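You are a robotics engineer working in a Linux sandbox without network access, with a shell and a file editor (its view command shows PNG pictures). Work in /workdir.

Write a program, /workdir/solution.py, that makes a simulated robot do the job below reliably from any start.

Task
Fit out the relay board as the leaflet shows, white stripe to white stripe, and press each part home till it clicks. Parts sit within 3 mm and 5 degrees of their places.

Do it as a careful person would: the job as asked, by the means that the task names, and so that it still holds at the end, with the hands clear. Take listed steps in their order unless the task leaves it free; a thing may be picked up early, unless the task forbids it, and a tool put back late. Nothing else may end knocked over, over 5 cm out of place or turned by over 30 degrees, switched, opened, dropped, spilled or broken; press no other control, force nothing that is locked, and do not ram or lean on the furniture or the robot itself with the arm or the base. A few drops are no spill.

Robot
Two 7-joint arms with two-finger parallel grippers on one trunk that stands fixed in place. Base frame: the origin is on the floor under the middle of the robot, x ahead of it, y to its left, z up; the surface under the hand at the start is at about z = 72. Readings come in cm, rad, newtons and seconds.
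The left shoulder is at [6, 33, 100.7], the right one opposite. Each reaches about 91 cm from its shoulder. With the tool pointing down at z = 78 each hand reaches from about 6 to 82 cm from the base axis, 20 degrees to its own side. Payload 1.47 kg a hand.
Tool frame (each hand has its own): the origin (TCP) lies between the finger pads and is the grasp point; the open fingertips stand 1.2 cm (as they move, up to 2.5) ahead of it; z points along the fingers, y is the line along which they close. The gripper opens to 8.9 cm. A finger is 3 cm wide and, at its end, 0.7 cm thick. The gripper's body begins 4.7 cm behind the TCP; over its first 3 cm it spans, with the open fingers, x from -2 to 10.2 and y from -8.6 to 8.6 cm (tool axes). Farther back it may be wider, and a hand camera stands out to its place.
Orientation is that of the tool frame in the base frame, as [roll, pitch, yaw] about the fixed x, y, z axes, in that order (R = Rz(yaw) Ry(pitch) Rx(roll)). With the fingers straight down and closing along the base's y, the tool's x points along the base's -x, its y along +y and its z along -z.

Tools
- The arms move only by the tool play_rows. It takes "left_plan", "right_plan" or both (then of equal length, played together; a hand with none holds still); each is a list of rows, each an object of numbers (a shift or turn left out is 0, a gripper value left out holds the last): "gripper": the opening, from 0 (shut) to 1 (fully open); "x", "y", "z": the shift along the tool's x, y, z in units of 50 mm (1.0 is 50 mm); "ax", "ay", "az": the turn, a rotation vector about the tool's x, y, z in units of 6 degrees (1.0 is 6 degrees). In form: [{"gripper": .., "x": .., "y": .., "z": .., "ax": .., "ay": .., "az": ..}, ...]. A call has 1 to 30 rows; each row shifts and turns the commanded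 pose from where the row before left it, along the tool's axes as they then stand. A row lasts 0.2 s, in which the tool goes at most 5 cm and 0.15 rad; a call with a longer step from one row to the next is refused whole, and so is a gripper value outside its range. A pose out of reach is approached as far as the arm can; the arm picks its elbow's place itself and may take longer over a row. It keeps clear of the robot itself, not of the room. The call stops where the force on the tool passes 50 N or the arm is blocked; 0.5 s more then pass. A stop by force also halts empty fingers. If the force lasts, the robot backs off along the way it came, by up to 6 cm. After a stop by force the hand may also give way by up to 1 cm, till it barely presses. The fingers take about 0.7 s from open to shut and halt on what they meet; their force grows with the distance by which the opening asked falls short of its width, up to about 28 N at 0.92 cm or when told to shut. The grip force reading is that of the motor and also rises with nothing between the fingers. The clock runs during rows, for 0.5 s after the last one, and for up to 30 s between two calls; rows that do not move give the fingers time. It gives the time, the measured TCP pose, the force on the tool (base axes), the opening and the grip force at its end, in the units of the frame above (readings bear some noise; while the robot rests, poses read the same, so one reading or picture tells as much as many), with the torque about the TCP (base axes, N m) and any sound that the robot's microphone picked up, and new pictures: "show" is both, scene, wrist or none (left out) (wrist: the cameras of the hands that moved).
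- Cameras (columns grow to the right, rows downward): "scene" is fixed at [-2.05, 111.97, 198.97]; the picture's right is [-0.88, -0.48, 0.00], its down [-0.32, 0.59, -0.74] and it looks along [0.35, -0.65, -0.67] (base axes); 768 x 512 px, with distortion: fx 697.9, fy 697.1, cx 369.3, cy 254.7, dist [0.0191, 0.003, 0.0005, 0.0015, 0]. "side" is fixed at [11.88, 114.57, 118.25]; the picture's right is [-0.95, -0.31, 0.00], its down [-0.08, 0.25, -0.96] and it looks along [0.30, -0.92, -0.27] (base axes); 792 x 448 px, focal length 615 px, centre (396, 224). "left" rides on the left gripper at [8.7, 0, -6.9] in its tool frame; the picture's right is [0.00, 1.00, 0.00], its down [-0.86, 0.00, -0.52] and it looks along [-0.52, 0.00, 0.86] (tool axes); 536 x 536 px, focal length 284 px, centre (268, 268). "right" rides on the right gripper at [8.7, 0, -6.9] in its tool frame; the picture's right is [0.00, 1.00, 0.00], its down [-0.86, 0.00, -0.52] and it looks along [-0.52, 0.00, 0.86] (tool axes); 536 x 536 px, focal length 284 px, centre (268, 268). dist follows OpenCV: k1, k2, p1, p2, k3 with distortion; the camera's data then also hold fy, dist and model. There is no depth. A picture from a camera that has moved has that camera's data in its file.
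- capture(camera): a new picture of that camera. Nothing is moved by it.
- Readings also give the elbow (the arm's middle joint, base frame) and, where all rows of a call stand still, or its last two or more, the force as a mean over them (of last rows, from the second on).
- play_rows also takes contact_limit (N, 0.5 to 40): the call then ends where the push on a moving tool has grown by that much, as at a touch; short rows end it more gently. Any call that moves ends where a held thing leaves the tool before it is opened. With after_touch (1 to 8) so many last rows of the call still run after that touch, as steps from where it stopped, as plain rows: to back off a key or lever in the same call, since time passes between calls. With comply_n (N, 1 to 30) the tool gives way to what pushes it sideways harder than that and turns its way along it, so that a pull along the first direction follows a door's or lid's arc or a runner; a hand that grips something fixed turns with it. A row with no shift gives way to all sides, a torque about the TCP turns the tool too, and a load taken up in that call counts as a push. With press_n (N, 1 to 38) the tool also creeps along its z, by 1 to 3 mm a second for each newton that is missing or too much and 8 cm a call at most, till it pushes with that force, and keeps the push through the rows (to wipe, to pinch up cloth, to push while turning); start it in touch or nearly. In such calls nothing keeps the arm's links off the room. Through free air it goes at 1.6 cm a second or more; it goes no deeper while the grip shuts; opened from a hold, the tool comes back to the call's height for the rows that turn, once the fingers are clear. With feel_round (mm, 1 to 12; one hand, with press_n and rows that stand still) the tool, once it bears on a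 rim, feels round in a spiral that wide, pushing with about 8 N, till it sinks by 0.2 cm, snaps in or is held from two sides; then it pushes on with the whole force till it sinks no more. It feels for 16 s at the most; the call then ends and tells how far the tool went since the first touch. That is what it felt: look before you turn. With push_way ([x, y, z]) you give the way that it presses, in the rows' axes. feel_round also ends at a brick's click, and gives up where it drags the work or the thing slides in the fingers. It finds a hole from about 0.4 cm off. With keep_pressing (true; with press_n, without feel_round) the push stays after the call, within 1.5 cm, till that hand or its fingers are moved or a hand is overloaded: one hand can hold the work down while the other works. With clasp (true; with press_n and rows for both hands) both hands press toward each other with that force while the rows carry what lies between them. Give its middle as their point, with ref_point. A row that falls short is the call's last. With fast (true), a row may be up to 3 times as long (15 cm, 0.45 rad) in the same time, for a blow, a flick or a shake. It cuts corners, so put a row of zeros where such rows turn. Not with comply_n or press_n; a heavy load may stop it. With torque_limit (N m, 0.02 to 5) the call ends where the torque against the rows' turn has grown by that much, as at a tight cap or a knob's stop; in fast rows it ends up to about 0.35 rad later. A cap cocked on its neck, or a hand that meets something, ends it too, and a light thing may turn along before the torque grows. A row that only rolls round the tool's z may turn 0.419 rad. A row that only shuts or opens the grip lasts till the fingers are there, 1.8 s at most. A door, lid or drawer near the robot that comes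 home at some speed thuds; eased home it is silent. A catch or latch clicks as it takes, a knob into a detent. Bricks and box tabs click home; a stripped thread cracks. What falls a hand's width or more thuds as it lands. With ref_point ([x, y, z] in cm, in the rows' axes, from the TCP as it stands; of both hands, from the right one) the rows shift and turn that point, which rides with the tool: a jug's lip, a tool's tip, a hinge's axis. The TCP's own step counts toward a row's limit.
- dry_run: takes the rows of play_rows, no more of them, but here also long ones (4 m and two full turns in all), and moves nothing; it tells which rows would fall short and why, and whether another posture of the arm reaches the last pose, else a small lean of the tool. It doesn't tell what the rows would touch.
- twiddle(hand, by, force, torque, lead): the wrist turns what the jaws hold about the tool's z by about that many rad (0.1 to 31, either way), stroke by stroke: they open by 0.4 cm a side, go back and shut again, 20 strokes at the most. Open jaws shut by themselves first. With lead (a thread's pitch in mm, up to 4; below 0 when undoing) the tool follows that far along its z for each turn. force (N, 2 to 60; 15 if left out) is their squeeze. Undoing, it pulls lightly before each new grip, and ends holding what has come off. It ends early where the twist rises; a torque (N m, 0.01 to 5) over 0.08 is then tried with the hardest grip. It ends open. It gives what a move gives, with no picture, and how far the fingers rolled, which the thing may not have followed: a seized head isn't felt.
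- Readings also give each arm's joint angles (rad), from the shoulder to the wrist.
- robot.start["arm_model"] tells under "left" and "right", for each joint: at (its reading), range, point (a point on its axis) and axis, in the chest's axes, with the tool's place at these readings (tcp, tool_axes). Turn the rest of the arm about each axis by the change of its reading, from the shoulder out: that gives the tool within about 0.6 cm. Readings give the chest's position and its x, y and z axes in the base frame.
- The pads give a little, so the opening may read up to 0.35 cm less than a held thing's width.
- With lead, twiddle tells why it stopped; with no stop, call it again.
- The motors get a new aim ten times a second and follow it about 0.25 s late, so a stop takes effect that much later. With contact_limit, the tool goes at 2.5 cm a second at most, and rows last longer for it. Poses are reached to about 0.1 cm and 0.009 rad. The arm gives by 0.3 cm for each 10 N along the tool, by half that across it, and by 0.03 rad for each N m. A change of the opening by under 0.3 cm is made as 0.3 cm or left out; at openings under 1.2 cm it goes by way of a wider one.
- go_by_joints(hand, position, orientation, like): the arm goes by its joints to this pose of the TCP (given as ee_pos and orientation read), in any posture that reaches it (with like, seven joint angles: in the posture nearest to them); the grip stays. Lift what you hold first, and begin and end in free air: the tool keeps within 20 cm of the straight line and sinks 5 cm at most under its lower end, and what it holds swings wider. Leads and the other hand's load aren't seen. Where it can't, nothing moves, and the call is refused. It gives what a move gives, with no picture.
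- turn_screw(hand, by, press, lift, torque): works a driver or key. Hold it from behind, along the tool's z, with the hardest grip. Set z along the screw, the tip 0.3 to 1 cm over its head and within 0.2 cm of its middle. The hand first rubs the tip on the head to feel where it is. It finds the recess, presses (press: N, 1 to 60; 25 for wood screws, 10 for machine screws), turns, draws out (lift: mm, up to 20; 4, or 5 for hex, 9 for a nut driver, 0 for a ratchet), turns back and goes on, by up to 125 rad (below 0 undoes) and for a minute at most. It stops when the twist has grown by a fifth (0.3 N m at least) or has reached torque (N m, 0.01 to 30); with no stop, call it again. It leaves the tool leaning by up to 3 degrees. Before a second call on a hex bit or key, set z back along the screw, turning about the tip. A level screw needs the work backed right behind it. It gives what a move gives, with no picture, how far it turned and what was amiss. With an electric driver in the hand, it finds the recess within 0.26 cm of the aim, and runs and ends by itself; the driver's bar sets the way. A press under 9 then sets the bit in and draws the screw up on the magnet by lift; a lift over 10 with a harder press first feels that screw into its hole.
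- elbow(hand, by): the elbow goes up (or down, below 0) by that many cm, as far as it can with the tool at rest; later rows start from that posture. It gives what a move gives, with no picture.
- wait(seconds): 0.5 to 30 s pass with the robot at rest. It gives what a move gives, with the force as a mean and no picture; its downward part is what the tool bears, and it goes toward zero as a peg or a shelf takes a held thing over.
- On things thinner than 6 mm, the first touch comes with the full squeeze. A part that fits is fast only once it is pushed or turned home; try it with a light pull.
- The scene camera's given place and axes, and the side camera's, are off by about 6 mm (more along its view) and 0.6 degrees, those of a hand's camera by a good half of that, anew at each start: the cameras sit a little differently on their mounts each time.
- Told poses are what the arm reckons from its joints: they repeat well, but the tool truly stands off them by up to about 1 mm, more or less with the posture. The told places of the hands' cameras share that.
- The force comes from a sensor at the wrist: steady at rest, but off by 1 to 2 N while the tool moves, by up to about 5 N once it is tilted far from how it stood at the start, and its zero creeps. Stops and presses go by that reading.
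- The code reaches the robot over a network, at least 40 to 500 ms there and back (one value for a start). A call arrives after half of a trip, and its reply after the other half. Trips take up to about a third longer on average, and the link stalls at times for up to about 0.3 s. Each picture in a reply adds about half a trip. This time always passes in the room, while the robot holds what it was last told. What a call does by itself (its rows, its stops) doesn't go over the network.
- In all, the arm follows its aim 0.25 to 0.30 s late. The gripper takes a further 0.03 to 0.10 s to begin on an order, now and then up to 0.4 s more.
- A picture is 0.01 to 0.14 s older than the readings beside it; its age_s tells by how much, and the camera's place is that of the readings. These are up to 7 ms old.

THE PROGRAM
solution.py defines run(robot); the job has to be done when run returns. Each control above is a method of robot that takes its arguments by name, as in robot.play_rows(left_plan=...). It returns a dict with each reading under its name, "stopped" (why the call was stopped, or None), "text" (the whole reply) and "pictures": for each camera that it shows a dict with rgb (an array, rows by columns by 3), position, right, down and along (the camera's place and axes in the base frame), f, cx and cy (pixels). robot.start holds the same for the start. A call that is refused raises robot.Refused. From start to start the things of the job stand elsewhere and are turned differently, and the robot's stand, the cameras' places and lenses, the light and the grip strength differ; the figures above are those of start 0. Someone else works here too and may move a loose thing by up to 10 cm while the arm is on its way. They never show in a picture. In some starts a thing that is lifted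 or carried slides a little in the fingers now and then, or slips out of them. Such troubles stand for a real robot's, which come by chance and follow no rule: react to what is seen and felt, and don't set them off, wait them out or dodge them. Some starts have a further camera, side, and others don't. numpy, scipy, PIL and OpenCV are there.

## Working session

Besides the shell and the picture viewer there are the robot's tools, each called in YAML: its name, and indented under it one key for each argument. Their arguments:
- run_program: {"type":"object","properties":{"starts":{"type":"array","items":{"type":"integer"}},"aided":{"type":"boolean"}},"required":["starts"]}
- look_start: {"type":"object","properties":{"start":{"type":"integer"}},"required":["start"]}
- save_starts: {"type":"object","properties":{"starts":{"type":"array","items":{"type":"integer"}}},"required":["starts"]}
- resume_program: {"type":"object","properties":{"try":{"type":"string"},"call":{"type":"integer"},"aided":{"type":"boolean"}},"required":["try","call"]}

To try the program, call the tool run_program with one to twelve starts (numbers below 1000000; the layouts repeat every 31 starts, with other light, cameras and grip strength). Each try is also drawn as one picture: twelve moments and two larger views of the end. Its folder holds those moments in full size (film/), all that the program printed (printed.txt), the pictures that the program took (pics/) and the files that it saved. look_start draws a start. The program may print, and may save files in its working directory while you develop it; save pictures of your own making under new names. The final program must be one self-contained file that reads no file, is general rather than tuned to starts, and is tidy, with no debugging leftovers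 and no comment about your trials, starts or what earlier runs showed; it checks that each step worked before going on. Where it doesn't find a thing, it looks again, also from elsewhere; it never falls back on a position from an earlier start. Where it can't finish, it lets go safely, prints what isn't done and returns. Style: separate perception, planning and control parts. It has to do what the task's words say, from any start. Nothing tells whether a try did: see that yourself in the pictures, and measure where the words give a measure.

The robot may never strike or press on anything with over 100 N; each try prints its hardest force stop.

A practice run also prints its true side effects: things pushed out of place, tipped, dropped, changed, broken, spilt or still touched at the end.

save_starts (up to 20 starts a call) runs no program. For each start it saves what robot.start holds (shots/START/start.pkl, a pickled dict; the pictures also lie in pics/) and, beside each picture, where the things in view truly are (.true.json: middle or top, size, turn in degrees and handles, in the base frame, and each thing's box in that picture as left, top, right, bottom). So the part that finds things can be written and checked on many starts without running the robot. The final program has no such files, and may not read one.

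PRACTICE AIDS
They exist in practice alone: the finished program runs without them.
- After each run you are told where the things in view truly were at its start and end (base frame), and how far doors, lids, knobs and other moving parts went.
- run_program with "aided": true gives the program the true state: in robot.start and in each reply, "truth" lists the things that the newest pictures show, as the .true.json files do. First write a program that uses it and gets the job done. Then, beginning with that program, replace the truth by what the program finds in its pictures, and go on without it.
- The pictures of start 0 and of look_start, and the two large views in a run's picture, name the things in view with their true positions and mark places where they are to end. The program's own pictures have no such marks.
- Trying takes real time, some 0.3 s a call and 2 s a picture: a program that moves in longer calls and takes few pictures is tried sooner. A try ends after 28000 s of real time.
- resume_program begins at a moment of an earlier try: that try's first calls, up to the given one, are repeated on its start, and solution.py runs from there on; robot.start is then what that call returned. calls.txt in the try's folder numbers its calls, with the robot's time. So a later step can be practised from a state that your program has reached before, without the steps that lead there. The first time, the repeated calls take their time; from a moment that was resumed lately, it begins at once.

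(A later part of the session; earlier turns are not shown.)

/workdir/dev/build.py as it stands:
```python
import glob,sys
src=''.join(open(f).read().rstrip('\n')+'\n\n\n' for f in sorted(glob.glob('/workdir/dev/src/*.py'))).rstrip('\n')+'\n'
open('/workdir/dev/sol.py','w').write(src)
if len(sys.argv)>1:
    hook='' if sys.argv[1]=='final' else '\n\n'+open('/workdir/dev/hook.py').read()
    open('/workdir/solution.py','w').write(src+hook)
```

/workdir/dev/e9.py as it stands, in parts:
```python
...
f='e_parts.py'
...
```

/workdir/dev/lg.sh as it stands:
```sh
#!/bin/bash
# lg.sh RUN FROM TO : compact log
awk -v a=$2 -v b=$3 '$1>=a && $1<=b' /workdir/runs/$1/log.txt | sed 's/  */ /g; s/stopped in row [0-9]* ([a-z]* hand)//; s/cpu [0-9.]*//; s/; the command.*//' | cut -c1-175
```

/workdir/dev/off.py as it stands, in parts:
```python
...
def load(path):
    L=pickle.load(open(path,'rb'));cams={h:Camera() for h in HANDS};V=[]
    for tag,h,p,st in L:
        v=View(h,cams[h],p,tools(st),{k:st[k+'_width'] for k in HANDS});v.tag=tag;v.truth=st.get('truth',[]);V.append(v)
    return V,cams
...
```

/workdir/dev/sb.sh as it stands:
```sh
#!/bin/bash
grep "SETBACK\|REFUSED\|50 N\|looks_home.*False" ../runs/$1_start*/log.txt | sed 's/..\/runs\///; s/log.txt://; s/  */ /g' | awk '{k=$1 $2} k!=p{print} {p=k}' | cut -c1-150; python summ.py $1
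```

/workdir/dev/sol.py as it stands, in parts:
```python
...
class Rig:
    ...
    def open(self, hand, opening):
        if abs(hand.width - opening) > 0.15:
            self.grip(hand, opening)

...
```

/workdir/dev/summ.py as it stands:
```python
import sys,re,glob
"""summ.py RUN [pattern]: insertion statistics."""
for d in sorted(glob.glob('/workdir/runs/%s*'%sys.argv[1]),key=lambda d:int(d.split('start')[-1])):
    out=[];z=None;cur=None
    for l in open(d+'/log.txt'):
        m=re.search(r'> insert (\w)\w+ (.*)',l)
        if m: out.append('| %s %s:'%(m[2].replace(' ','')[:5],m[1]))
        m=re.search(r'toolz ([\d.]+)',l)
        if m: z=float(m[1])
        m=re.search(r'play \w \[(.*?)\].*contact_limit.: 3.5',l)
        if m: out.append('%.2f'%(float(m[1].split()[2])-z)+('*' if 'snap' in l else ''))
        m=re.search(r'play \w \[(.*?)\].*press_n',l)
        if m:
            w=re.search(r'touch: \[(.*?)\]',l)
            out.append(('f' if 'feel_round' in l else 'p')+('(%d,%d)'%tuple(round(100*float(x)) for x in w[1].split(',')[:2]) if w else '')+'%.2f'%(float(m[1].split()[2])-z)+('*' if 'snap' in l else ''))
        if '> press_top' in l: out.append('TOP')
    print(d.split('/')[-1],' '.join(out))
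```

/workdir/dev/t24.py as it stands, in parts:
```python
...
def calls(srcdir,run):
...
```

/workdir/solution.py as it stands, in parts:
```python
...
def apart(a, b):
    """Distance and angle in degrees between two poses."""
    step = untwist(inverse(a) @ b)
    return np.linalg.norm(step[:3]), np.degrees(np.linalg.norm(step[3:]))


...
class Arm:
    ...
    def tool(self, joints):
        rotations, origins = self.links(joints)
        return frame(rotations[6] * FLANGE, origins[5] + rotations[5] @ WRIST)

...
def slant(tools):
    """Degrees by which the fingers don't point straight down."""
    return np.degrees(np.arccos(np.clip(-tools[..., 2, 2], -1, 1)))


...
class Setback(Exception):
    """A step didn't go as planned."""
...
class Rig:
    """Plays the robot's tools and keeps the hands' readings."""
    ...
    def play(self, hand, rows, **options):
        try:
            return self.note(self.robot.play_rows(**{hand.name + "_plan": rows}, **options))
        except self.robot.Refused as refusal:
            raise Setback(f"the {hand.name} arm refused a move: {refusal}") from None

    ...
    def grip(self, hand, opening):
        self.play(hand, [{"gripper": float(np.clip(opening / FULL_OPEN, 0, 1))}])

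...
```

run_program:
  starts: [31007,31008,31012,31015,31016,31017,31019,31020]
  aided: true

```text
start 31007: the program ran to its end; ended at 795 s after 339 calls; force stops 0; side effects: none; picture: runs/026_start31007/film.png
truly, at the start (base frame, cm): red relay middle [48.8, -20.0, 73.4], turned 23.0 degrees; blue relay middle [49.8, 15.3, 73.4], turned -132.0 degrees; blue relay middle [52.4, -10.1, 73.7], turned -180.0 degrees; blue relay middle [60.4, -30.3, 73.9], turned -90.0 degrees; terminal block middle [69.0, 15.7, 72.7], turned 118.0 degrees; yellow fuse middle [53.5, -3.6, 72.9], turned -72.0 degrees; large capacitor middle [43.2, -22.2, 73.5], turned -82.0 degrees; left parts holder middle [58.0, 5.5, 72.8], turned -90.0 degrees; new coil middle [56.5, 27.5, 74.5], turned -65.0 degrees; right parts holder middle [58.0, -39.5, 72.8], turned -90.0 degrees
truly, at the end (base frame, cm): red relay middle [64.5, -8.9, 75.5], turned -89.0 degrees; blue relay middle [64.5, -25.1, 75.5], turned -90.0 degrees; blue relay middle [64.5, -14.2, 75.5], turned -90.0 degrees; blue relay middle [64.5, -19.7, 75.5], turned -90.0 degrees; terminal block middle [57.9, -10.2, 75.2], turned -90.0 degrees; yellow fuse middle [57.9, -16.9, 75.2], turned -90.0 degrees; large capacitor middle [57.9, -23.8, 76.2], turned -90.0 degrees; new coil middle [56.5, 27.5, 74.5], turned -65.0 degrees; right parts holder middle [58.0, -39.5, 72.8], turned -90.0 degrees; burnt coil middle [61.5, 50.0, 76.1], turned -90.0 degrees; left parts holder middle [58.0, 5.5, 72.8], turned -90.0 degrees
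COIL 2: the blue relay has moved
All parts are pressed home.

start 31008: the program ran to its end; ended at 634 s after 280 calls; force stops 0; side effects: none; picture: runs/026_start31008/film.png
truly, at the start (base frame, cm): red relay middle [63.1, -45.7, 73.4], turned 179.0 degrees; blue relay middle [56.1, 28.8, 73.4], turned 79.0 degrees; blue relay middle [41.5, 22.1, 73.4], turned 6.0 degrees; blue relay middle [68.8, -29.0, 73.4], turned 98.0 degrees; terminal block middle [45.5, 6.7, 72.7], turned 104.0 degrees; yellow fuse middle [73.2, 18.7, 72.5], turned 18.0 degrees; large capacitor middle [42.5, -9.0, 73.5], turned -179.0 degrees; left parts holder middle [58.0, 15.5, 72.8], turned -90.0 degrees; new coil middle [56.5, 37.5, 74.5], turned -65.0 degrees; right parts holder middle [58.0, -29.5, 72.8], turned -90.0 degrees
truly, at the end (base frame, cm): red relay middle [64.5, 1.1, 75.5], turned -90.0 degrees; blue relay middle [64.5, -9.7, 75.5], turned -90.0 degrees; blue relay middle [64.5, -15.1, 75.5], turned -90.0 degrees; blue relay middle [64.4, -4.3, 75.5], turned -90.0 degrees; terminal block middle [57.9, -0.2, 75.2], turned -89.0 degrees; yellow fuse middle [57.9, -7.0, 75.2], turned 90.0 degrees; large capacitor middle [57.9, -13.8, 76.1], turned -90.0 degrees; new coil middle [56.5, 37.5, 74.5], turned -65.0 degrees; right parts holder middle [58.0, -29.5, 72.8], turned -90.0 degrees; left parts holder middle [58.0, 15.5, 72.8], turned -90.0 degrees; star knob middle [56.2, 60.0, 80.3], turned -90.0 degrees; coil clamp middle [61.5, 60.0, 79.9], turned -90.0 degrees; burnt coil middle [61.5, 60.0, 76.1], turned -90.0 degrees; star knob middle [66.8, 60.0, 80.3], turned -90.0 degrees
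All parts are pressed home.

start 31012: the program ran to its end; ended at 612 s after 285 calls; force stops 0; side effects: none; picture: runs/026_start31012/film.png
truly, at the start (base frame, cm): red relay middle [68.9, -15.2, 73.8], turned -69.0 degrees; blue relay middle [42.7, 19.9, 73.4], turned -91.0 degrees; blue relay middle [43.8, 6.1, 73.4], turned -114.0 degrees; blue relay middle [56.4, 2.6, 73.4], turned 75.0 degrees; terminal block middle [50.3, 19.1, 72.7], turned -9.0 degrees; yellow fuse middle [51.0, 13.3, 72.5], turned -32.0 degrees; large capacitor middle [50.1, -6.8, 73.5], turned 94.0 degrees; left parts holder middle [63.0, 20.5, 72.8], turned -90.0 degrees; right parts holder middle [63.0, -24.5, 72.8], turned -90.0 degrees; new coil middle [61.5, 42.5, 74.5], turned -65.0 degrees
truly, at the end (base frame, cm): red relay middle [69.5, 6.1, 75.5], turned -90.0 degrees; blue relay middle [69.5, -10.1, 75.5], turned -90.0 degrees; blue relay middle [69.5, -4.7, 75.5], turned -90.0 degrees; blue relay middle [69.5, 0.7, 75.5], turned -90.0 degrees; terminal block middle [62.9, 4.8, 75.2], turned -90.0 degrees; yellow fuse middle [62.9, -2.0, 75.2], turned -90.0 degrees; large capacitor middle [62.9, -8.8, 76.1], turned -90.0 degrees; new coil middle [61.5, 42.5, 74.5], turned -65.0 degrees; right parts holder middle [63.0, -24.5, 72.8], turned -90.0 degrees; left parts holder middle [63.0, 20.5, 72.8], turned -90.0 degrees
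All parts are pressed home.

start 31015: the program ran to its end; ended at 708 s after 309 calls; force stops 0; side effects: none; picture: runs/026_start31015/film.png
truly, at the start (base frame, cm): red relay middle [54.7, -36.8, 73.4], turned -163.0 degrees; blue relay middle [50.3, 6.8, 73.4], turned 165.0 degrees; blue relay middle [56.9, 0.9, 73.4], turned 173.0 degrees; blue relay middle [53.1, -8.9, 73.4], turned -13.0 degrees; terminal block middle [53.2, 24.9, 72.7], turned 176.0 degrees; yellow fuse middle [75.8, 14.8, 72.5], turned -127.0 degrees; large capacitor middle [77.8, -17.0, 73.5], turned -39.0 degrees; right parts holder middle [63.0, -24.5, 72.8], turned -90.0 degrees; left parts holder middle [63.0, 20.5, 72.8], turned -90.0 degrees; new coil middle [61.5, 42.5, 74.5], turned -65.0 degrees
truly, at the end (base frame, cm): red relay middle [69.5, 6.1, 75.5], turned -90.0 degrees; blue relay middle [69.5, 0.7, 75.5], turned -90.0 degrees; blue relay middle [69.5, -10.1, 75.5], turned -90.0 degrees; blue relay middle [69.5, -4.7, 75.5], turned -90.0 degrees; terminal block middle [62.9, 4.8, 75.2], turned -90.0 degrees; yellow fuse middle [62.9, -2.0, 75.2], turned 90.0 degrees; large capacitor middle [62.9, -8.8, 76.2], turned -89.0 degrees; new coil middle [61.5, 42.5, 74.5], turned -65.0 degrees; right parts holder middle [63.0, -24.5, 72.8], turned -90.0 degrees; left parts holder middle [63.0, 20.5, 72.8], turned -90.0 degrees; star knob middle [61.2, 65.0, 80.3], turned -90.0 degrees
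4700 uF: the capacitor slipped out of the right hand
All parts are pressed home.

start 31016: the program ran to its end; ended at 731 s after 331 calls; force stops 0; side effects: none; picture: runs/026_start31016/film.png
truly, at the start (base frame, cm): red relay middle [36.9, -10.1, 73.4], turned 80.0 degrees; blue relay middle [47.0, 3.5, 73.4], turned 3.0 degrees; blue relay middle [68.2, 14.8, 73.4], turned 157.0 degrees; blue relay middle [58.6, -39.3, 73.4], turned -149.0 degrees; terminal block middle [34.8, 5.7, 72.7], turned -168.0 degrees; yellow fuse middle [52.1, -6.4, 72.7], turned -155.0 degrees; large capacitor middle [37.3, -27.7, 73.5], turned -118.0 degrees; left parts holder middle [58.0, 15.5, 72.8], turned -90.0 degrees; right parts holder middle [58.0, -29.5, 72.8], turned -90.0 degrees; new coil middle [56.5, 37.5, 74.5], turned -65.0 degrees
truly, at the end (base frame, cm): red relay middle [64.5, 1.1, 75.5], turned -90.0 degrees; blue relay middle [64.5, -15.1, 75.5], turned -90.0 degrees; blue relay middle [64.5, -4.3, 75.5], turned -90.0 degrees; blue relay middle [64.5, -9.7, 75.5], turned -89.0 degrees; terminal block middle [57.9, -0.2, 75.2], turned -90.0 degrees; yellow fuse middle [57.9, -7.0, 75.2], turned -90.0 degrees; large capacitor middle [57.9, -13.8, 76.1], turned -90.0 degrees; new coil middle [56.5, 37.5, 74.5], turned -65.0 degrees; right parts holder middle [58.0, -29.5, 72.8], turned -90.0 degrees; left parts holder middle [58.0, 15.5, 72.8], turned -90.0 degrees
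COIL 1: the blue relay has moved
FUSE: the fuse slipped out of the right hand
All parts are pressed home.

start 31017: the program ran to its end; ended at 634 s after 285 calls; force stops 0; side effects: none; picture: runs/026_start31017/film.png
truly, at the start (base frame, cm): red relay middle [76.8, -18.6, 73.4], turned -15.0 degrees; blue relay middle [70.6, 25.3, 73.4], turned 85.0 degrees; blue relay middle [46.6, 3.5, 73.4], turned -114.0 degrees; blue relay middle [72.6, -28.0, 73.4], turned 166.0 degrees; terminal block middle [46.2, 12.1, 72.7], turned 109.0 degrees; yellow fuse middle [49.0, -8.7, 72.5], turned -105.0 degrees; large capacitor middle [47.8, -15.3, 73.5], turned -106.0 degrees; left parts holder middle [58.0, 20.5, 72.8], turned -90.0 degrees; right parts holder middle [58.0, -24.5, 72.8], turned -90.0 degrees; new coil middle [56.5, 42.5, 74.5], turned -65.0 degrees; leaflet middle [86.3, 7.5, 85.3], turned -87.0 degrees
truly, at the end (base frame, cm): red relay middle [64.5, 6.1, 75.5], turned -90.0 degrees; blue relay middle [64.5, -10.1, 75.5], turned -90.0 degrees; blue relay middle [64.5, 0.8, 75.5], turned -90.0 degrees; blue relay middle [64.5, -4.7, 75.5], turned -90.0 degrees; terminal block middle [57.9, 4.8, 75.2], turned -90.0 degrees; yellow fuse middle [57.9, -2.0, 75.2], turned -90.0 degrees; large capacitor middle [57.9, -8.8, 76.1], turned -90.0 degrees; new coil middle [56.5, 42.5, 74.5], turned -65.0 degrees; right parts holder middle [58.0, -24.5, 72.8], turned -90.0 degrees; left parts holder middle [58.0, 20.5, 72.8], turned -90.0 degrees; star knob middle [56.2, 65.0, 80.3], turned -90.0 degrees
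All parts are pressed home.

start 31019: the program ran to its end; ended at 661 s after 322 calls; force stops 0; side effects: none; picture: runs/026_start31019/film.png
truly, at the start (base frame, cm): red relay middle [46.9, -29.7, 73.4], turned -26.0 degrees; blue relay middle [46.1, 8.2, 73.4], turned -71.0 degrees; blue relay middle [61.0, -20.3, 73.9], turned -90.0 degrees; blue relay middle [72.2, -27.6, 73.4], turned -5.0 degrees; terminal block middle [52.2, -3.4, 73.0], turned -155.0 degrees; yellow fuse middle [38.0, 12.3, 72.5], turned 81.0 degrees; large capacitor middle [41.2, -1.9, 73.5], turned -94.0 degrees; right parts holder middle [58.0, -29.5, 72.8], turned -90.0 degrees; left parts holder middle [58.0, 15.5, 72.8], turned -90.0 degrees; new coil middle [56.5, 37.5, 74.5], turned -65.0 degrees
truly, at the end (base frame, cm): red relay middle [64.5, 1.1, 75.5], turned -90.0 degrees; blue relay middle [64.5, -4.2, 75.5], turned -90.0 degrees; blue relay middle [64.4, -9.7, 75.5], turned -89.0 degrees; blue relay middle [64.5, -15.0, 75.5], turned -90.0 degrees; terminal block middle [57.9, -0.2, 75.2], turned -89.0 degrees; yellow fuse middle [57.9, -7.0, 75.2], turned 90.0 degrees; large capacitor middle [57.9, -13.8, 76.1], turned -90.0 degrees; new coil middle [56.5, 37.5, 74.5], turned -65.0 degrees; right parts holder middle [58.0, -29.5, 72.8], turned -90.0 degrees; left parts holder middle [58.0, 15.5, 72.8], turned -90.0 degrees
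COIL 1: the blue relay isn't where it was
All parts are pressed home.

start 31020: the program ran to its end; ended at 748 s after 296 calls; force stops 0; side effects: none; picture: runs/026_start31020/film.png
truly, at the start (base frame, cm): red relay middle [42.7, -45.0, 73.4], turned 180.0 degrees; blue relay middle [70.6, 8.9, 73.4], turned -60.0 degrees; blue relay middle [70.8, -3.0, 73.6], turned -3.0 degrees; blue relay middle [59.2, -25.3, 73.9], turned -90.0 degrees; terminal block middle [39.4, -11.4, 72.7], turned 179.0 degrees; yellow fuse middle [45.5, -21.8, 72.5], turned 17.0 degrees; large capacitor middle [44.6, -37.0, 73.5], turned -107.0 degrees; left parts holder middle [58.0, 10.5, 72.8], turned -90.0 degrees; right parts holder middle [58.0, -34.5, 72.8], turned -90.0 degrees; leaflet middle [86.2, -3.1, 85.3], turned -86.0 degrees; new coil middle [56.5, 32.5, 74.5], turned -65.0 degrees
truly, at the end (base frame, cm): red relay middle [64.5, -3.9, 75.5], turned -90.0 degrees; blue relay middle [64.5, -14.7, 75.5], turned -90.0 degrees; blue relay middle [64.5, -9.3, 75.5], turned -90.0 degrees; blue relay middle [64.5, -20.1, 75.5], turned -90.0 degrees; terminal block middle [57.9, -5.2, 75.2], turned -90.0 degrees; yellow fuse middle [57.9, -12.0, 75.2], turned -90.0 degrees; large capacitor middle [57.9, -18.8, 76.1], turned -91.0 degrees; right parts holder middle [58.0, -34.5, 72.8], turned -90.0 degrees; left parts holder middle [58.0, 10.5, 72.8], turned -90.0 degrees
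All parts are pressed home.
```

```bash
cd /workdir/dev; ./sb.sh 026 | grep -v " | " | cut -c1-200; grep -l CRASH ../runs/02[3-6]*/log.txt; cat > t29.py <<'EOF'
import pickle,glob,sys,numpy as np
for d in sorted(glob.glob('../runs/%s_*/calls.pkl'%sys.argv[1])):
    C=[c for c in pickle.load(open(d,'rb')) if not isinstance(c[2],str)][1:]
    F=[(np.linalg.norm(r[h+'_contact_force']),i+1,n,k.get('press_n')) for i,(n,k,r) in enumerate(C) if n!='capture' for h in ('left','right')]
    free=[f for f in F if not f[3]]
    print(d[8:-10],'max %.0f @%d'%max(F)[:2],'| outside presses %.0f @%d %s'%max(free)[:3],'| thuds',sum('thud' in r['text'] for n,k,r in C),'clicks',sum(('click' in r['text'] or 'snap' in r['text']) and 'heard' in r['text'] for n,k,r in C))
EOF
python t29.py 026; python t29.py 025
```

```text
026_start31007/112 269.4 < SETBACK pick the blue relay has moved
026_start31008/147 340.9 REFUSED go_by_joints it found no way there; nothing moved
026_start31015/252 574.9 < SETBACK set_down the capacitor slipped out of the right hand
026_start31016/ 77 192.7 < SETBACK pick the blue relay has moved
026_start31016/232 523.6 < SETBACK pick the fuse slipped out of the right hand
026_start31019/ 73 167.7 < SETBACK inspect the blue relay isn't where it was
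026_start31007 max 32 @240 | outside presses 3 @281 play_rows | thuds 0 clicks 7
026_start31008 max 3 @87 | outside presses 3 @87 play_rows | thuds 0 clicks 7
026_start31012 max 30 @201 | outside presses 4 @122 play_rows | thuds 0 clicks 7
026_start31015 max 31 @200 | outside presses 2 @97 play_rows | thuds 1 clicks 7
026_start31016 max 4 @130 | outside presses 4 @130 play_rows | thuds 0 clicks 7
026_start31017 max 1 @58 | outside presses 1 @58 play_rows | thuds 0 clicks 7
026_start31019 max 2 @100 | outside presses 2 @123 play_rows | thuds 0 clicks 7
026_start31020 max 31 @214 | outside presses 3 @77 play_rows | thuds 0 clicks 7
025_start3105 max 3 @238 | outside presses 2 @152 play_rows | thuds 0 clicks 7
025_start3106 max 2 @173 | outside presses 2 @173 play_rows | thuds 0 clicks 7
025_start3107 max 31 @132 | outside presses 3 @46 play_rows | thuds 1 clicks 7
025_start3108 max 2 @55 | outside presses 2 @55 play_rows | thuds 1 clicks 7
025_start3110 max 2 @172 | outside presses 2 @204 play_rows | thuds 1 clicks 7
025_start3111 max 3 @54 | outside presses 3 @54 play_rows | thuds 0 clicks 7
025_start3112 max 2 @217 | outside presses 2 @184 go_by_joints | thuds 0 clicks 7
025_start3114 max 2 @141 | outside presses 2 @210 play_rows | thuds 0 clicks 7
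```

View /workdir/runs/026_start31020/film.png

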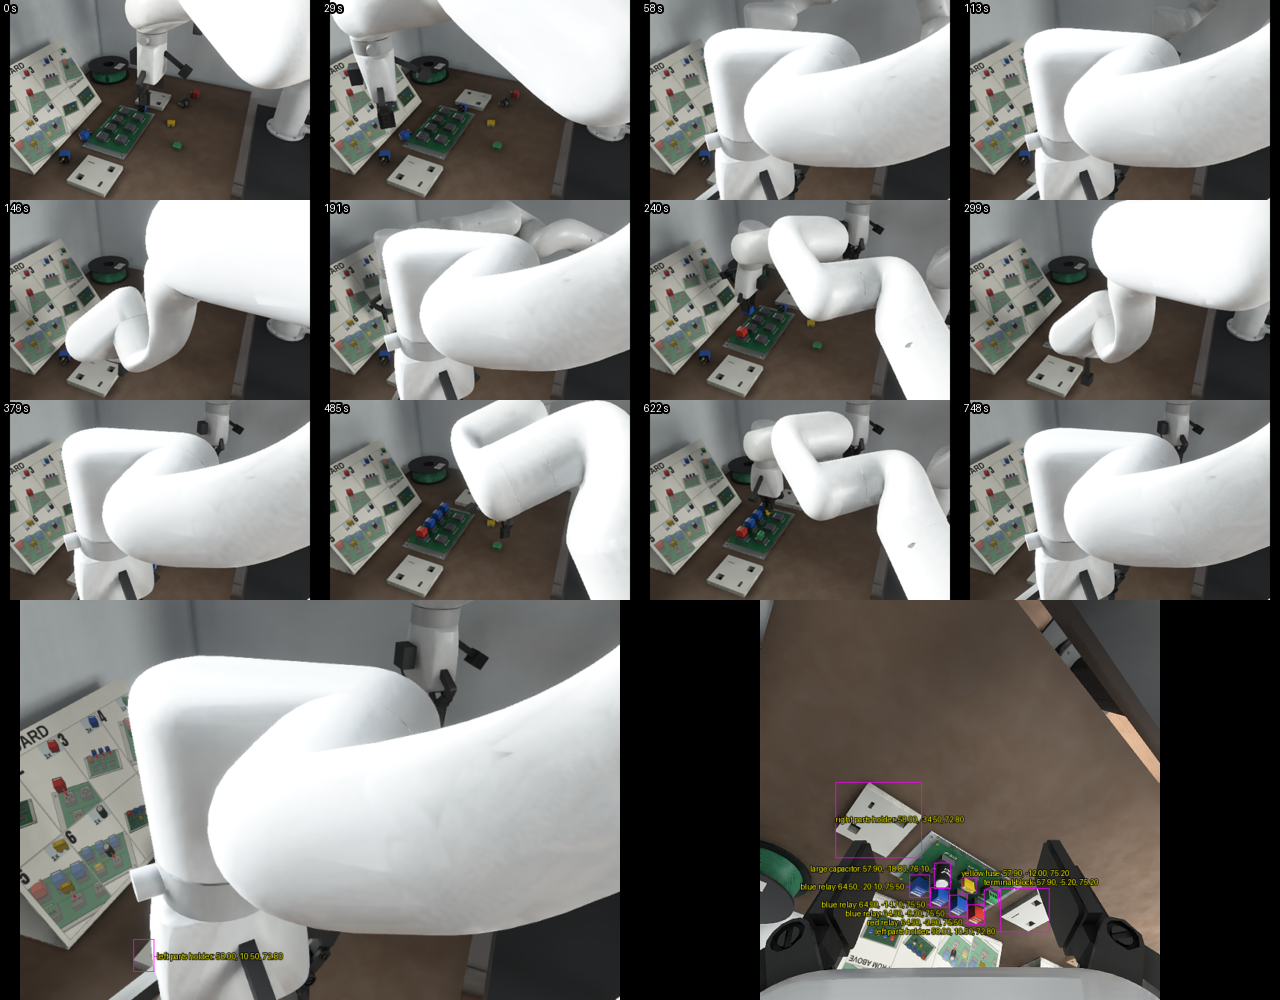

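```bash
cd /workdir/dev; cat > chaos.py <<'EOF'


_swing0 = Rig.swing
_CH = dict(n=0, rng=None, per={})


def _chaos(self, hand, tool, posture):
    if _CH['rng'] is None:
        _CH['rng'] = np.random.default_rng(int(abs(self.robot.start['left_ee_pos'][1]) * 1000))
    rng = _CH['rng']
    if hand.load and apart(hand.tool, tool)[0] > 3:
        name = hand.load.part.kind.name
        over = tool[0, 3] > 55 and slant(tool) < 25
        if _CH['per'].get(name, 0) < 1 + (name == 'blue relay') and rng.random() < (0.75 if over else 0.15):
            q = hand.joints + rng.uniform(0.55 if over else 0.1, 1) * (posture - hand.joints)
            if _swing0(self, hand, hand.arm.tool(q), q):
                _CH['per'][name] = _CH['per'].get(name, 0) + 1
                self.grip(hand, hand.width + 1.2); self.play(hand, [{'z': 0.0}] * 2); self.grip(hand, 0)
                raise Setback('chaos drop at %s' % hand.tool[:3, 3].round())
    return _swing0(self, hand, tool, posture)


Rig.swing = _chaos
EOF
python build.py dev; cat chaos.py >> ../solution.py
```

```text
(no output)
```

run_program:
  starts: [6202,6209,6210,6213,6222,6224]
  aided: true

```text
start 6202: the program ran to its end; ended at 1849 s after 870 calls; force stops 0; side effects: none; picture: runs/027_start6202/film.png
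truly, at the start (base frame, cm): red relay middle [47.2, -12.8, 73.4], turned 57.0 degrees; blue relay middle [51.1, 11.1, 73.4], turned 27.0 degrees; blue relay middle [71.2, -14.6, 73.9], turned -90.0 degrees; blue relay middle [52.1, 3.5, 73.4], turned -149.0 degrees; terminal block middle [53.4, -3.1, 72.7], turned -37.0 degrees; yellow fuse middle [73.1, 34.2, 72.5], turned -157.0 degrees; large capacitor middle [44.3, -5.3, 73.5], turned 141.0 degrees; left parts holder middle [63.0, 20.5, 72.8], turned -90.0 degrees; right parts holder middle [63.0, -24.5, 72.8], turned -90.0 degrees; new coil middle [61.5, 42.5, 74.5], turned -65.0 degrees
truly, at the end (base frame, cm): red relay middle [69.5, 6.1, 75.5], turned -90.0 degrees; blue relay middle [69.5, -10.1, 75.5], turned -90.0 degrees; blue relay middle [69.5, 0.7, 75.5], turned -90.0 degrees; blue relay middle [69.5, -4.6, 75.5], turned -90.0 degrees; terminal block middle [66.3, 4.9, 74.1], turned -90.0 degrees; yellow fuse middle [62.9, -1.9, 75.2], turned 90.0 degrees; large capacitor middle [62.9, -8.8, 76.1], turned -90.0 degrees; new coil middle [61.5, 42.5, 74.5], turned -65.0 degrees; right parts holder middle [63.0, -24.5, 72.8], turned -90.0 degrees; left parts holder middle [63.0, 20.5, 72.8], turned -90.0 degrees
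MAIN: chaos drop at [67.  4. 85.]
COIL 1: chaos drop at [57.  1. 86.]
COIL 1: chaos drop at [55.  1. 85.]
COIL 2: the fingers missed the blue relay
24 V IN: chaos drop at [45. -0. 82.]
24 V IN: the terminal block sits badly in the hand
24 V IN: the terminal block sits badly in the hand
24 V IN: the terminal block didn't click into 24 V IN
24 V IN: the terminal block doesn't go home in 24 V IN
24 V IN: the terminal block didn't click into 24 V IN
24 V IN: the terminal block doesn't go home in 24 V IN
24 V IN: the terminal block sits badly in the hand
24 V IN: the terminal block sits badly in the hand
24 V IN: the terminal block sits badly in the hand
24 V IN: the terminal block didn't click into 24 V IN
24 V IN: the terminal block sits badly in the hand
4700 uF: chaos drop at [58. -5. 85.]
24 V IN: the terminal block sits badly in the hand
24 V IN: the terminal block sits badly in the hand
24 V IN: the terminal block sits badly in the hand
24 V IN: the terminal block sits badly in the hand
24 V IN: the terminal block didn't click into 24 V IN
24 V IN: the terminal block doesn't go home in 24 V IN
24 V IN: the terminal block didn't click into 24 V IN
24 V IN: the terminal block doesn't go home in 24 V IN
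24 V IN: the terminal block didn't click into 24 V IN
24 V IN: the terminal block doesn't go home in 24 V IN
24 V IN: the terminal block didn't click into 24 V IN
24 V IN: the terminal block doesn't go home in 24 V IN
Not done: terminal block into 24 V IN

start 6209: the program ran to its end; ended at 1308 s after 594 calls; force stops 0; side effects: none; picture: runs/027_start6209/film.png
truly, at the start (base frame, cm): red relay middle [71.4, -38.6, 73.4], turned -158.0 degrees; blue relay middle [47.5, 11.1, 73.4], turned -121.0 degrees; blue relay middle [46.2, 32.5, 73.4], turned 109.0 degrees; blue relay middle [52.5, -3.5, 73.4], turned -168.0 degrees; terminal block middle [49.5, 2.2, 72.7], turned 172.0 degrees; yellow fuse middle [66.4, 10.6, 73.0], turned 179.0 degrees; large capacitor middle [70.3, -14.9, 73.9], turned -177.0 degrees; left parts holder middle [63.0, 20.5, 72.8], turned -90.0 degrees; right parts holder middle [63.0, -24.5, 72.8], turned -90.0 degrees
truly, at the end (base frame, cm): red relay middle [69.6, 6.1, 75.5], turned -90.0 degrees; blue relay middle [69.4, -4.7, 75.6], turned -90.0 degrees; blue relay middle [69.5, 0.7, 75.5], turned -90.0 degrees; blue relay middle [69.5, -10.0, 75.5], turned -90.0 degrees; terminal block middle [62.9, 4.8, 75.2], turned -90.0 degrees; yellow fuse middle [62.9, -1.9, 75.2], turned 90.0 degrees; large capacitor middle [62.9, -8.8, 76.1], turned -91.0 degrees; new coil middle [61.5, 42.5, 74.5], turned -65.0 degrees; right parts holder middle [63.0, -24.5, 72.8], turned -90.0 degrees; left parts holder middle [63.0, 20.5, 72.8], turned -90.0 degrees
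MAIN: chaos drop at [59. -1. 86.]
COIL 1: chaos drop at [54.  1. 85.]
COIL 1: chaos drop at [59.  2. 87.]
24 V IN: chaos drop at [60.  3. 84.]
FUSE: the fuse slipped out of the left hand
FUSE: chaos drop at [63. -2. 85.]
FUSE: the fuse slipped out of the left hand
FUSE: the fuse slipped out of the left hand
4700 uF: chaos drop at [59. -9. 85.]
All parts are pressed home.

start 6210: the program ran to its end; ended at 1190 s after 501 calls; force stops 0; side effects: none; picture: runs/027_start6210/film.png
truly, at the start (base frame, cm): red relay middle [67.8, -32.0, 73.4], turned -179.0 degrees; blue relay middle [53.0, 0.4, 73.8], turned -178.0 degrees; blue relay middle [67.4, 23.8, 73.4], turned 79.0 degrees; blue relay middle [47.0, -15.8, 73.4], turned 87.0 degrees; terminal block middle [58.9, 6.1, 73.3], turned 163.0 degrees; yellow fuse middle [52.5, -9.5, 72.9], turned -100.0 degrees; large capacitor middle [58.2, -21.6, 73.7], turned -139.0 degrees; right parts holder middle [58.0, -29.5, 72.8], turned -90.0 degrees; left parts holder middle [58.0, 15.5, 72.8], turned -90.0 degrees; new coil middle [56.5, 37.5, 74.5], turned -65.0 degrees
truly, at the end (base frame, cm): red relay middle [64.5, 1.1, 75.5], turned -90.0 degrees; blue relay middle [64.5, -9.7, 75.5], turned -90.0 degrees; blue relay middle [64.5, -4.4, 75.6], turned -90.0 degrees; blue relay middle [64.5, -15.1, 75.5], turned -90.0 degrees; terminal block middle [57.9, -0.2, 75.2], turned -90.0 degrees; yellow fuse middle [57.9, -7.0, 75.2], turned -90.0 degrees; large capacitor middle [57.9, -13.8, 76.1], turned -90.0 degrees; new coil middle [56.5, 37.5, 74.5], turned -65.0 degrees; right parts holder middle [58.0, -29.5, 72.8], turned -90.0 degrees; left parts holder middle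 [58.0, 15.5, 72.8], turned -90.0 degrees
MAIN: chaos drop at [55. -2. 85.]
COIL 1: chaos drop at [61. -2. 84.]
COIL 1: chaos drop at [61. -5. 85.]
24 V IN: chaos drop at [54.  1. 84.]
4700 uF: chaos drop at [ 57. -13.  85.]
All parts are pressed home.

start 6213: the program ran to its end; ended at 951 s after 457 calls; force stops 0; side effects: none; picture: runs/027_start6213/film.png
truly, at the start (base frame, cm): red relay middle [43.6, -28.2, 73.4], turned 71.0 degrees; blue relay middle [67.6, 17.7, 73.4], turned 76.0 degrees; blue relay middle [44.7, 21.9, 73.4], turned -31.0 degrees; blue relay middle [69.6, -34.1, 73.4], turned -130.0 degrees; terminal block middle [40.6, 7.4, 72.7], turned -77.0 degrees; yellow fuse middle [74.0, 2.6, 72.5], turned -126.0 degrees; large capacitor middle [47.0, -7.4, 73.5], turned -107.0 degrees; left parts holder middle [58.0, 10.5, 72.8], turned -90.0 degrees; new coil middle [56.5, 32.5, 74.5], turned -65.0 degrees; right parts holder middle [58.0, -34.5, 72.8], turned -90.0 degrees
truly, at the end (base frame, cm): red relay middle [64.5, -3.9, 75.5], turned -90.0 degrees; blue relay middle [64.5, -9.3, 75.5], turned -90.0 degrees; blue relay middle [64.5, -14.6, 75.5], turned -90.0 degrees; blue relay middle [64.5, -20.1, 75.5], turned -90.0 degrees; terminal block middle [57.9, -5.2, 75.2], turned -90.0 degrees; yellow fuse middle [57.9, -12.0, 75.2], turned 90.0 degrees; large capacitor middle [57.9, -18.8, 76.1], turned -90.0 degrees; new coil middle [56.5, 32.5, 74.5], turned -65.0 degrees; right parts holder middle [58.0, -34.5, 72.8], turned -90.0 degrees; left parts holder middle [58.0, 10.5, 72.8], turned -90.0 degrees
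MAIN: chaos drop at [62. -5. 85.]
COIL 1: the blue relay slipped out of the right hand
COIL 2: chaos drop at [57. -7. 84.]
COIL 2: chaos drop at [ 58. -15.  83.]
FUSE: chaos drop at [55. -7. 85.]
All parts are pressed home.

start 6222: the program ran to its end; ended at 1185 s after 569 calls; force stops 0; side effects: none; picture: runs/027_start6222/film.png
truly, at the start (base frame, cm): red relay middle [49.6, -26.6, 73.4], turned 155.0 degrees; blue relay middle [51.7, 8.7, 73.4], turned 131.0 degrees; blue relay middle [67.6, 28.7, 73.4], turned -169.0 degrees; blue relay middle [51.6, -13.4, 73.4], turned -45.0 degrees; terminal block middle [72.9, 7.8, 72.7], turned -151.0 degrees; yellow fuse middle [53.4, -6.8, 72.5], turned -95.0 degrees; large capacitor middle [74.2, -22.5, 73.5], turned 114.0 degrees; left parts holder middle [63.0, 15.5, 72.8], turned -90.0 degrees; right parts holder middle [63.0, -29.5, 72.8], turned -90.0 degrees; new coil middle [61.5, 37.5, 74.5], turned -65.0 degrees
truly, at the end (base frame, cm): red relay middle [69.5, 1.1, 75.5], turned -90.0 degrees; blue relay middle [69.5, -15.0, 75.5], turned -90.0 degrees; blue relay middle [69.5, -4.3, 75.5], turned -90.0 degrees; blue relay middle [69.5, -9.7, 75.5], turned -90.0 degrees; terminal block middle [62.9, -0.2, 75.2], turned -90.0 degrees; yellow fuse middle [62.9, -7.0, 75.2], turned 90.0 degrees; large capacitor middle [63.0, -13.8, 76.1], turned -90.0 degrees; new coil middle [61.5, 37.5, 74.5], turned -65.0 degrees; right parts holder middle [63.0, -29.5, 72.8], turned -90.0 degrees; star knob middle [61.2, 60.0, 80.3], turned -90.0 degrees; left parts holder middle [63.0, 15.5, 72.8], turned -90.0 degrees; coil clamp middle [66.5, 60.0, 79.9], turned -90.0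 degrees
MAIN: chaos drop at [46. -7. 81.]
MAIN: the red relay slipped out of the left hand
COIL 1: chaos drop at [45.  1. 82.]
COIL 1: chaos drop at [65. -1. 85.]
COIL 1: the fingers missed the blue relay
COIL 1: the blue relay isn't where it was
COIL 3: the blue relay slipped out of the left hand
24 V IN: the terminal block slipped out of the left hand
24 V IN: chaos drop at [47.  0. 81.]
FUSE: chaos drop at [62. -8. 85.]
4700 uF: chaos drop at [ 56. -14.  85.]
All parts are pressed home.

start 6224: the program ran to its end; ended at 1192 s after 502 calls; force stops 0; side effects: none; picture: runs/027_start6224/film.png
truly, at the start (base frame, cm): red relay middle [70.6, -14.8, 73.9], turned -90.0 degrees; blue relay middle [56.4, -2.8, 73.4], turned 102.0 degrees; blue relay middle [57.2, 6.7, 73.6], turned 174.0 degrees; blue relay middle [73.3, -21.1, 73.4], turned -132.0 degrees; terminal block middle [48.3, 5.6, 72.7], turned 154.0 degrees; yellow fuse middle [60.5, 31.3, 72.5], turned 120.0 degrees; large capacitor middle [48.1, -2.3, 73.5], turned -46.0 degrees; left parts holder middle [63.0, 20.5, 72.8], turned -90.0 degrees; new coil middle [61.5, 42.5, 74.5], turned -65.0 degrees; right parts holder middle [63.0, -24.5, 72.8], turned -90.0 degrees; leaflet middle [90.5, 1.9, 85.3], turned -94.0 degrees
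truly, at the end (base frame, cm): red relay middle [69.6, 6.1, 75.5], turned -90.0 degrees; blue relay middle [69.4, -10.1, 75.6], turned -90.0 degrees; blue relay middle [69.5, -4.7, 75.5], turned -90.0 degrees; blue relay middle [69.5, 0.7, 75.5], turned -90.0 degrees; terminal block middle [62.9, 4.8, 75.2], turned -90.0 degrees; yellow fuse middle [62.9, -2.0, 75.2], turned -90.0 degrees; large capacitor middle [62.9, -8.8, 76.1], turned -90.0 degrees; new coil middle [61.5, 42.5, 74.5], turned -65.0 degrees; right parts holder middle [63.0, -24.5, 72.8], turned -90.0 degrees; left parts holder middle [63.0, 20.5, 72.8], turned -90.0 degrees; star knob middle [61.2, 65.0, 80.3], turned -90.0 degrees
MAIN: chaos drop at [59. -4. 85.]
COIL 1: chaos drop at [59.  2. 87.]
COIL 1: chaos drop at [54.  0. 85.]
COIL 1: the blue relay isn't where it was
24 V IN: chaos drop at [57.  6. 85.]
FUSE: chaos drop at [62. -2. 84.]
All parts are pressed home.
```

```bash
cd /workdir/dev; grep -n "24 V IN\|chaos" ../runs/027_start6202/log.txt | sed 's/  */ /g' | cut -c1-110 | sed -n 8,22p; a=$(grep -m1 "fit terminal" ../runs/027_start6202/log.txt | awk '{print $1}'); ./lg.sh 027_start6202 $a $((a+100)) | grep -v " \. go_b\|> \|< [a-z_]* *$\|SETBACK attempt" | cut -c1-150
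```

```text
418:286 620.3 > attempt terminal block 24 V IN
442:303 658.6 < SETBACK present chaos drop at [45. -0. 82.]
443:303 658.6 < SETBACK pass_on chaos drop at [45. -0. 82.]
444:303 658.6 < SETBACK attempt chaos drop at [45. -0. 82.]
447:303 658.6 > attempt terminal block 24 V IN
472:321 697.7 > insert left 24 V IN
474:322 699.2 > line_up left 24 V IN
491:329 710.9 > attempt terminal block 24 V IN
507:341 736.5 > insert left 24 V IN
509:342 738.2 > line_up left 24 V IN
526:349 749.6 > attempt terminal block 24 V IN
543:361 772.8 > insert right 24 V IN
545:362 777.3 > line_up right 24 V IN
559:372 808.5 < SETBACK insert the terminal block didn't click into 24 V IN
560:372 808.5 < SETBACK attempt the terminal block didn't click into 24 V IN
286 620.3 looks_home COIL 3 True
287 622.5 . play r [69.58 -9.98 84.73] F [0. 1. 0.] w 8.89 
291 634.0 near terminal block 2v [50.12 -6.26 72.73] sup 0.85 merit 2.43 True err [-0.04 -0.09 0.03] dyaw 90 tilt 89.8 (true 90)
291 634.0 anyhow terminal block 2v [50.12 -6.26 72.73] sup 0.85 merit 2.43 True err [-0.04 -0.09 0.03] dyaw 90 tilt 89.8 (true 90)
291 634.0 near capacitor 2v [44.68 -5.7 73.42] sup 0.72 merit 1.45 True err [-0.04 -0.05 -0.09] dyaw -179 tilt 89.5 (true 90)
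293 642.1 . play l [35.99 32.99 98.01] F [-1. 1. -1.] w 3.94 
296 648.5 . play l [51.88 -5.91 74.76] F [-1. 1. -0.] w 3.94 {'contact_limit': 6} 
297 649.9 . play l [51.79 -5.95 74.75] F [-1. 1. -1.] w 2.61 
298 651.4 . play l [51.81 -5.92 76.2 ] F [-0. 1. -1.] w 2.61 {'contact_limit': 12} 
299 652.6 . play l [51.86 -5.91 81.73] F [-0. 1. -0.] w 2.61 
299 652.6 < pick Pick(left pass slant 1 spare 1.20) 
301 656.1 . play l [45.32 -0.1 82.22] F [-1. 1. -2.] w 3.78 
302 657.3 . play l [45.33 -0.1 82.22] F [-1. 1. -2.] w 3.78 
303 658.6 . play l [45.32 -0.1 82.22] F [-2. 1. -2.] w 0.0 
303 658.6 < SETBACK present chaos drop at [45. -0. 82.]
303 658.6 < SETBACK pass_on chaos drop at [45. -0. 82.]
308 673.3 near capacitor 2v [43.85 -6.89 73.5 ] sup 0.59 merit 1.34 True err [-0.01 -0.18 0.01] dyaw -96 tilt 91.0 (true 90)
308 673.3 anyhow terminal block 2v [45.68 -3.49 73.11] sup 0.76 merit 2.19 True err [-0.03 -0.11 -1.04] dyaw -89 tilt 2.6 (true 180)
310 678.8 . play l [35.99 32.96 98. ] F [-1. 1. -1.] w 8.89 
314 684.9 near terminal block 2v [45.62 -3.38 73.02] sup 0.69 merit 2.21 True err [-0.1 0.01 -1.13] dyaw -89 tilt 1.7 (true 180)
314 684.9 anyhow terminal block 2v [45.62 -3.38 73.02] sup 0.69 merit 2.21 True err [-0.1 0.01 -1.13] dyaw -89 tilt 1.7 (true 180)
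314 684.9 near capacitor 2v [43.76 -6.8 73.49] sup 0.64 merit 1.36 True err [-0.07 -0.07 -0.03] dyaw -92 tilt 88.0 (true 90)
315 688.5 . play l [45.4 -3.51 82.05] F [-1. 1. -0.] w 2.77 
318 693.9 . play l [45.76 -2.98 75.76] F [-1. 1. -1.] w 2.77 {'contact_limit': 6} 
319 695.1 . play l [45.77 -2.98 75.76] F [-1. 1. -1.] w 1.52 
320 696.6 . play l [45.73 -2.95 77.22] F [-1. 1. -1.] w 1.52 {'contact_limit': 12} 
321 697.7 . play l [45.67 -2.96 82.72] F [-1. 1. -1.] w 1.52 
321 697.7 < pick Pick(left insert slant 9 spare 1.30) 
323 701.6 . play l [62.86 5.16 80.25] F [-1. 0. -1.] w 1.52 {'contact_limit': 6} 
324 701.6 near terminal block 1v [62.85 4.72 77.48] sup 0.60 merit 1.60 True err [-0.02 -0.07 -1.17] dyaw 89 tilt 3.6 (true 178)
324 701.6 load moved [-0.05 -0.04 -0.03] [ -0.06 -2.17 179.97] err [-0.1 -0.05 -1.16] dyaw 90 tilt 1.5 (true 178)
324 701.6 seat [62.82 4.8 75.7 ] moved [-0.06 -0.01 0.01] toolz 78.45
324 701.6 < SETBACK insert the terminal block sits badly in the hand
325 703.6 . play l [62.91 5.21 84.46] F [-0. 0. -1.] w 1.52 
327 708.5 . play l [46.08 2.48 76.71] F [-1. 1. -1.] w 1.52 {'contact_limit': 4} 
328 709.6 . play l [46.08 2.49 76.7 ] F [-1. 0. -1.] w 2.61 
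329 710.9 . play l [46.04 2.44 82.89] F [-0. 1. -1.] w 2.61 
330 712.7 . play l [46.03 2.44 82.85] F [-0. 1. -1.] w 8.89 
334 725.1 near terminal block 2v [45.58 2.27 73.97] sup 0.25 merit 0.85 False err [-0.02 0.2 -0.18] dyaw 94 tilt 7.5 (true 180)
334 725.1 anyhow terminal block 2v [45.61 2.07 73.07] sup 0.71 merit 2.21 True err [ 0.01 0.06 -1.08] dyaw -90 tilt 1.1 (true 180)
335 727.7 . play l [45.87 1.83 82.95] F [-0. 1. -0.] w 2.77 
338 732.7 . play l [45.53 2.12 75.68] F [-0. 1. -1.] w 2.77 {'contact_limit': 6} 
339 733.8 . play l [45.54 2.13 75.7 ] F [-0. 1. -1.] w 1.52 
340 735.4 . play l [45.62 2.05 77.24] F [-0. 1. -0.] w 1.52 {'contact_limit': 12} 
341 736.5 . play l [45.58 2.19 82.73] F [-0. 0. -1.] w 1.52 
341 736.5 < pick Pick(left insert slant 1 spare 1.30) 
343 740.6 . play l [62.89 4.79 80.06] F [-0. 1. -0.] w 1.48 {'contact_limit': 6} 
344 740.6 near terminal block 1v [62.87 4.62 77.22] sup 0.68 merit 1.72 True err [-0. -0.16 -1.23] dyaw 89 tilt 3.9 (true 178)
344 740.6 load moved [-0.08 -0.08 -0.16] [ -0.04 3.44 -179.96] err [-0.09 -0.05 -1.13] dyaw 90 tilt 2.3 (true 178)
344 740.6 seat [62.84 4.81 75.69] moved [-0.03 0.01 -0. ] toolz 78.43
344 740.6 < SETBACK insert the terminal block sits badly in the hand
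345 742.4 . play l [62.87 4.8 84.27] F [-1. 0. -1.] w 1.48 
347 747.4 . play l [46.08 2.15 76.72] F [-1. 0. -0.] w 1.48 {'contact_limit': 4} 
348 748.5 . play l [46.07 2.16 76.73] F [-0. 0. -0.] w 2.61 
349 749.6 . play l [46.06 2.23 82.88] F [-0. 1. -1.] w 2.61 
354 759.9 near terminal block 2v [45.62 1.85 73.11] sup 0.64 merit 2.07 True err [-0.01 -0.04 -1.04] dyaw 92 tilt 2.5 (true 180)
354 759.9 anyhow terminal block 2v [45.58 1.83 73.03] sup 0.70 merit 2.12 True err [-0.03 -0.07 -1.12] dyaw 90 tilt 1.9 (true 180)
354 759.9 near capacitor 2v [43.8 -6.99 73.45] sup 0.67 merit 1.39 True err [ 0.06 -0.16 -0.06] dyaw -92 tilt 88.6 (true 90)
355 762.8 . play r [45.77 1.95 82.94] F [1. 1. 0.] w 2.77 
358 769.0 . play r [45.63 1.88 75.59] F [ 0. 1. -0.] w 2.77 {'contact_limit': 6} 
359 770.4 . play r [45.64 1.89 75.62] F [0. 1. 0.] w 1.52 
360 771.7 . play r [45.62 1.9 77.11] F [ 1. 1. -0.] w 1.52 {'contact_limit': 12} 
361 772.8 . play r [45.6 1.86 82.59] F [ 0. 1. -0.] w 1.52 
361 772.8 < pick Pick(right insert slant 2 spare 1.30) 
363 779.7 . play r [62.87 4.8 80.05] F [ 0. 1. -0.] w 1.52 {'contact_limit': 6} 
364 779.7 near terminal block 1v [63. 4.7 77.35] sup 0.61 merit 1.67 True err [ 0.1 -0.09 -1.2 ] dyaw -90 tilt 0.8 (true 179)
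364 779.7 load moved [ 0.13 -0.05 -0.01] [0.54 0.04 0.01] err [ 0.1 -0.01 -1.1 ] dyaw 90 tilt 0.7 (true 179)
364 779.7 seat [62.93 4.79 75.71] moved [ 0.06 -0.02 0.01] toolz 78.31
365 781.3 . play r [62.83 4.92 79.94] F [0. 1. 0.] w 1.52 
366 784.1 . play r [62.83 4.86 78.31] F [0. 1. 0.] w 1.52 {'contact_limit': 3.5} : the force on the tool changed by as much as was asked; the 
367 801.5 . play r [62.76 4.87 78.26] F [ 1. -1. 9.] w 1.48 {'press_n': 24, 'feel_round': 3.5} the right tool went since the first touch: [-0.1, -0.03
369 805.1 . play r [62.98 4.98 78.22] F [-2. -1. 32.] w 1.52 {'press_n': 32} 
371 807.2 . play r [62.95 4.95 78.17] F [0. 1. 0.] w 2.61 
372 808.5 . play r [63.01 4.98 84.2 ] F [0. 1. 0.] w 2.61 
372 808.5 < SETBACK insert the terminal block didn't click into 24 V IN
374 814.6 . play l [35.98 33.01 98.01] F [-1. 0. -1.] w 8.89 
378 827.1 near terminal block 2v [63.02 4.98 75.73] sup 0.65 merit 2.02 True err [ 0.01 -0.03 -1.12] dyaw 91 tilt 1.3 (true 180)
378 827.1 anyhow terminal block 2v [63.02 4.98 75.73] sup 0.65 merit 2.01 True err [ 0.01 -0.03 -1.12] dyaw 91 tilt 1.3 (true 180)
379 829.8 . play l [63.26 4.78 84.56] F [-1. 0. -1.] w 0.0 
381 836.1 . play l [62.91 4.76 80.33] F [-1. 1. 0.] w 0.0 {'contact_limit': 4} : the force on the tool changed by as much as was asked; the 
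382 838.8 . play l [62.9 4.75 80.3 ] F [-2. 0. 21.] w 0.0 {'press_n': 22} 
384 842.5 . play l [63.01 4.7 80.25] F [-8. 3. 33.] w 0.0 {'press_n': 32} 
386 844.6 . play l [62.88 4.82 85.14] F [-1. 1. -1.] w 0.0 
386 844.6 < SETBACK press_top the terminal block doesn't go home in 24 V IN
```

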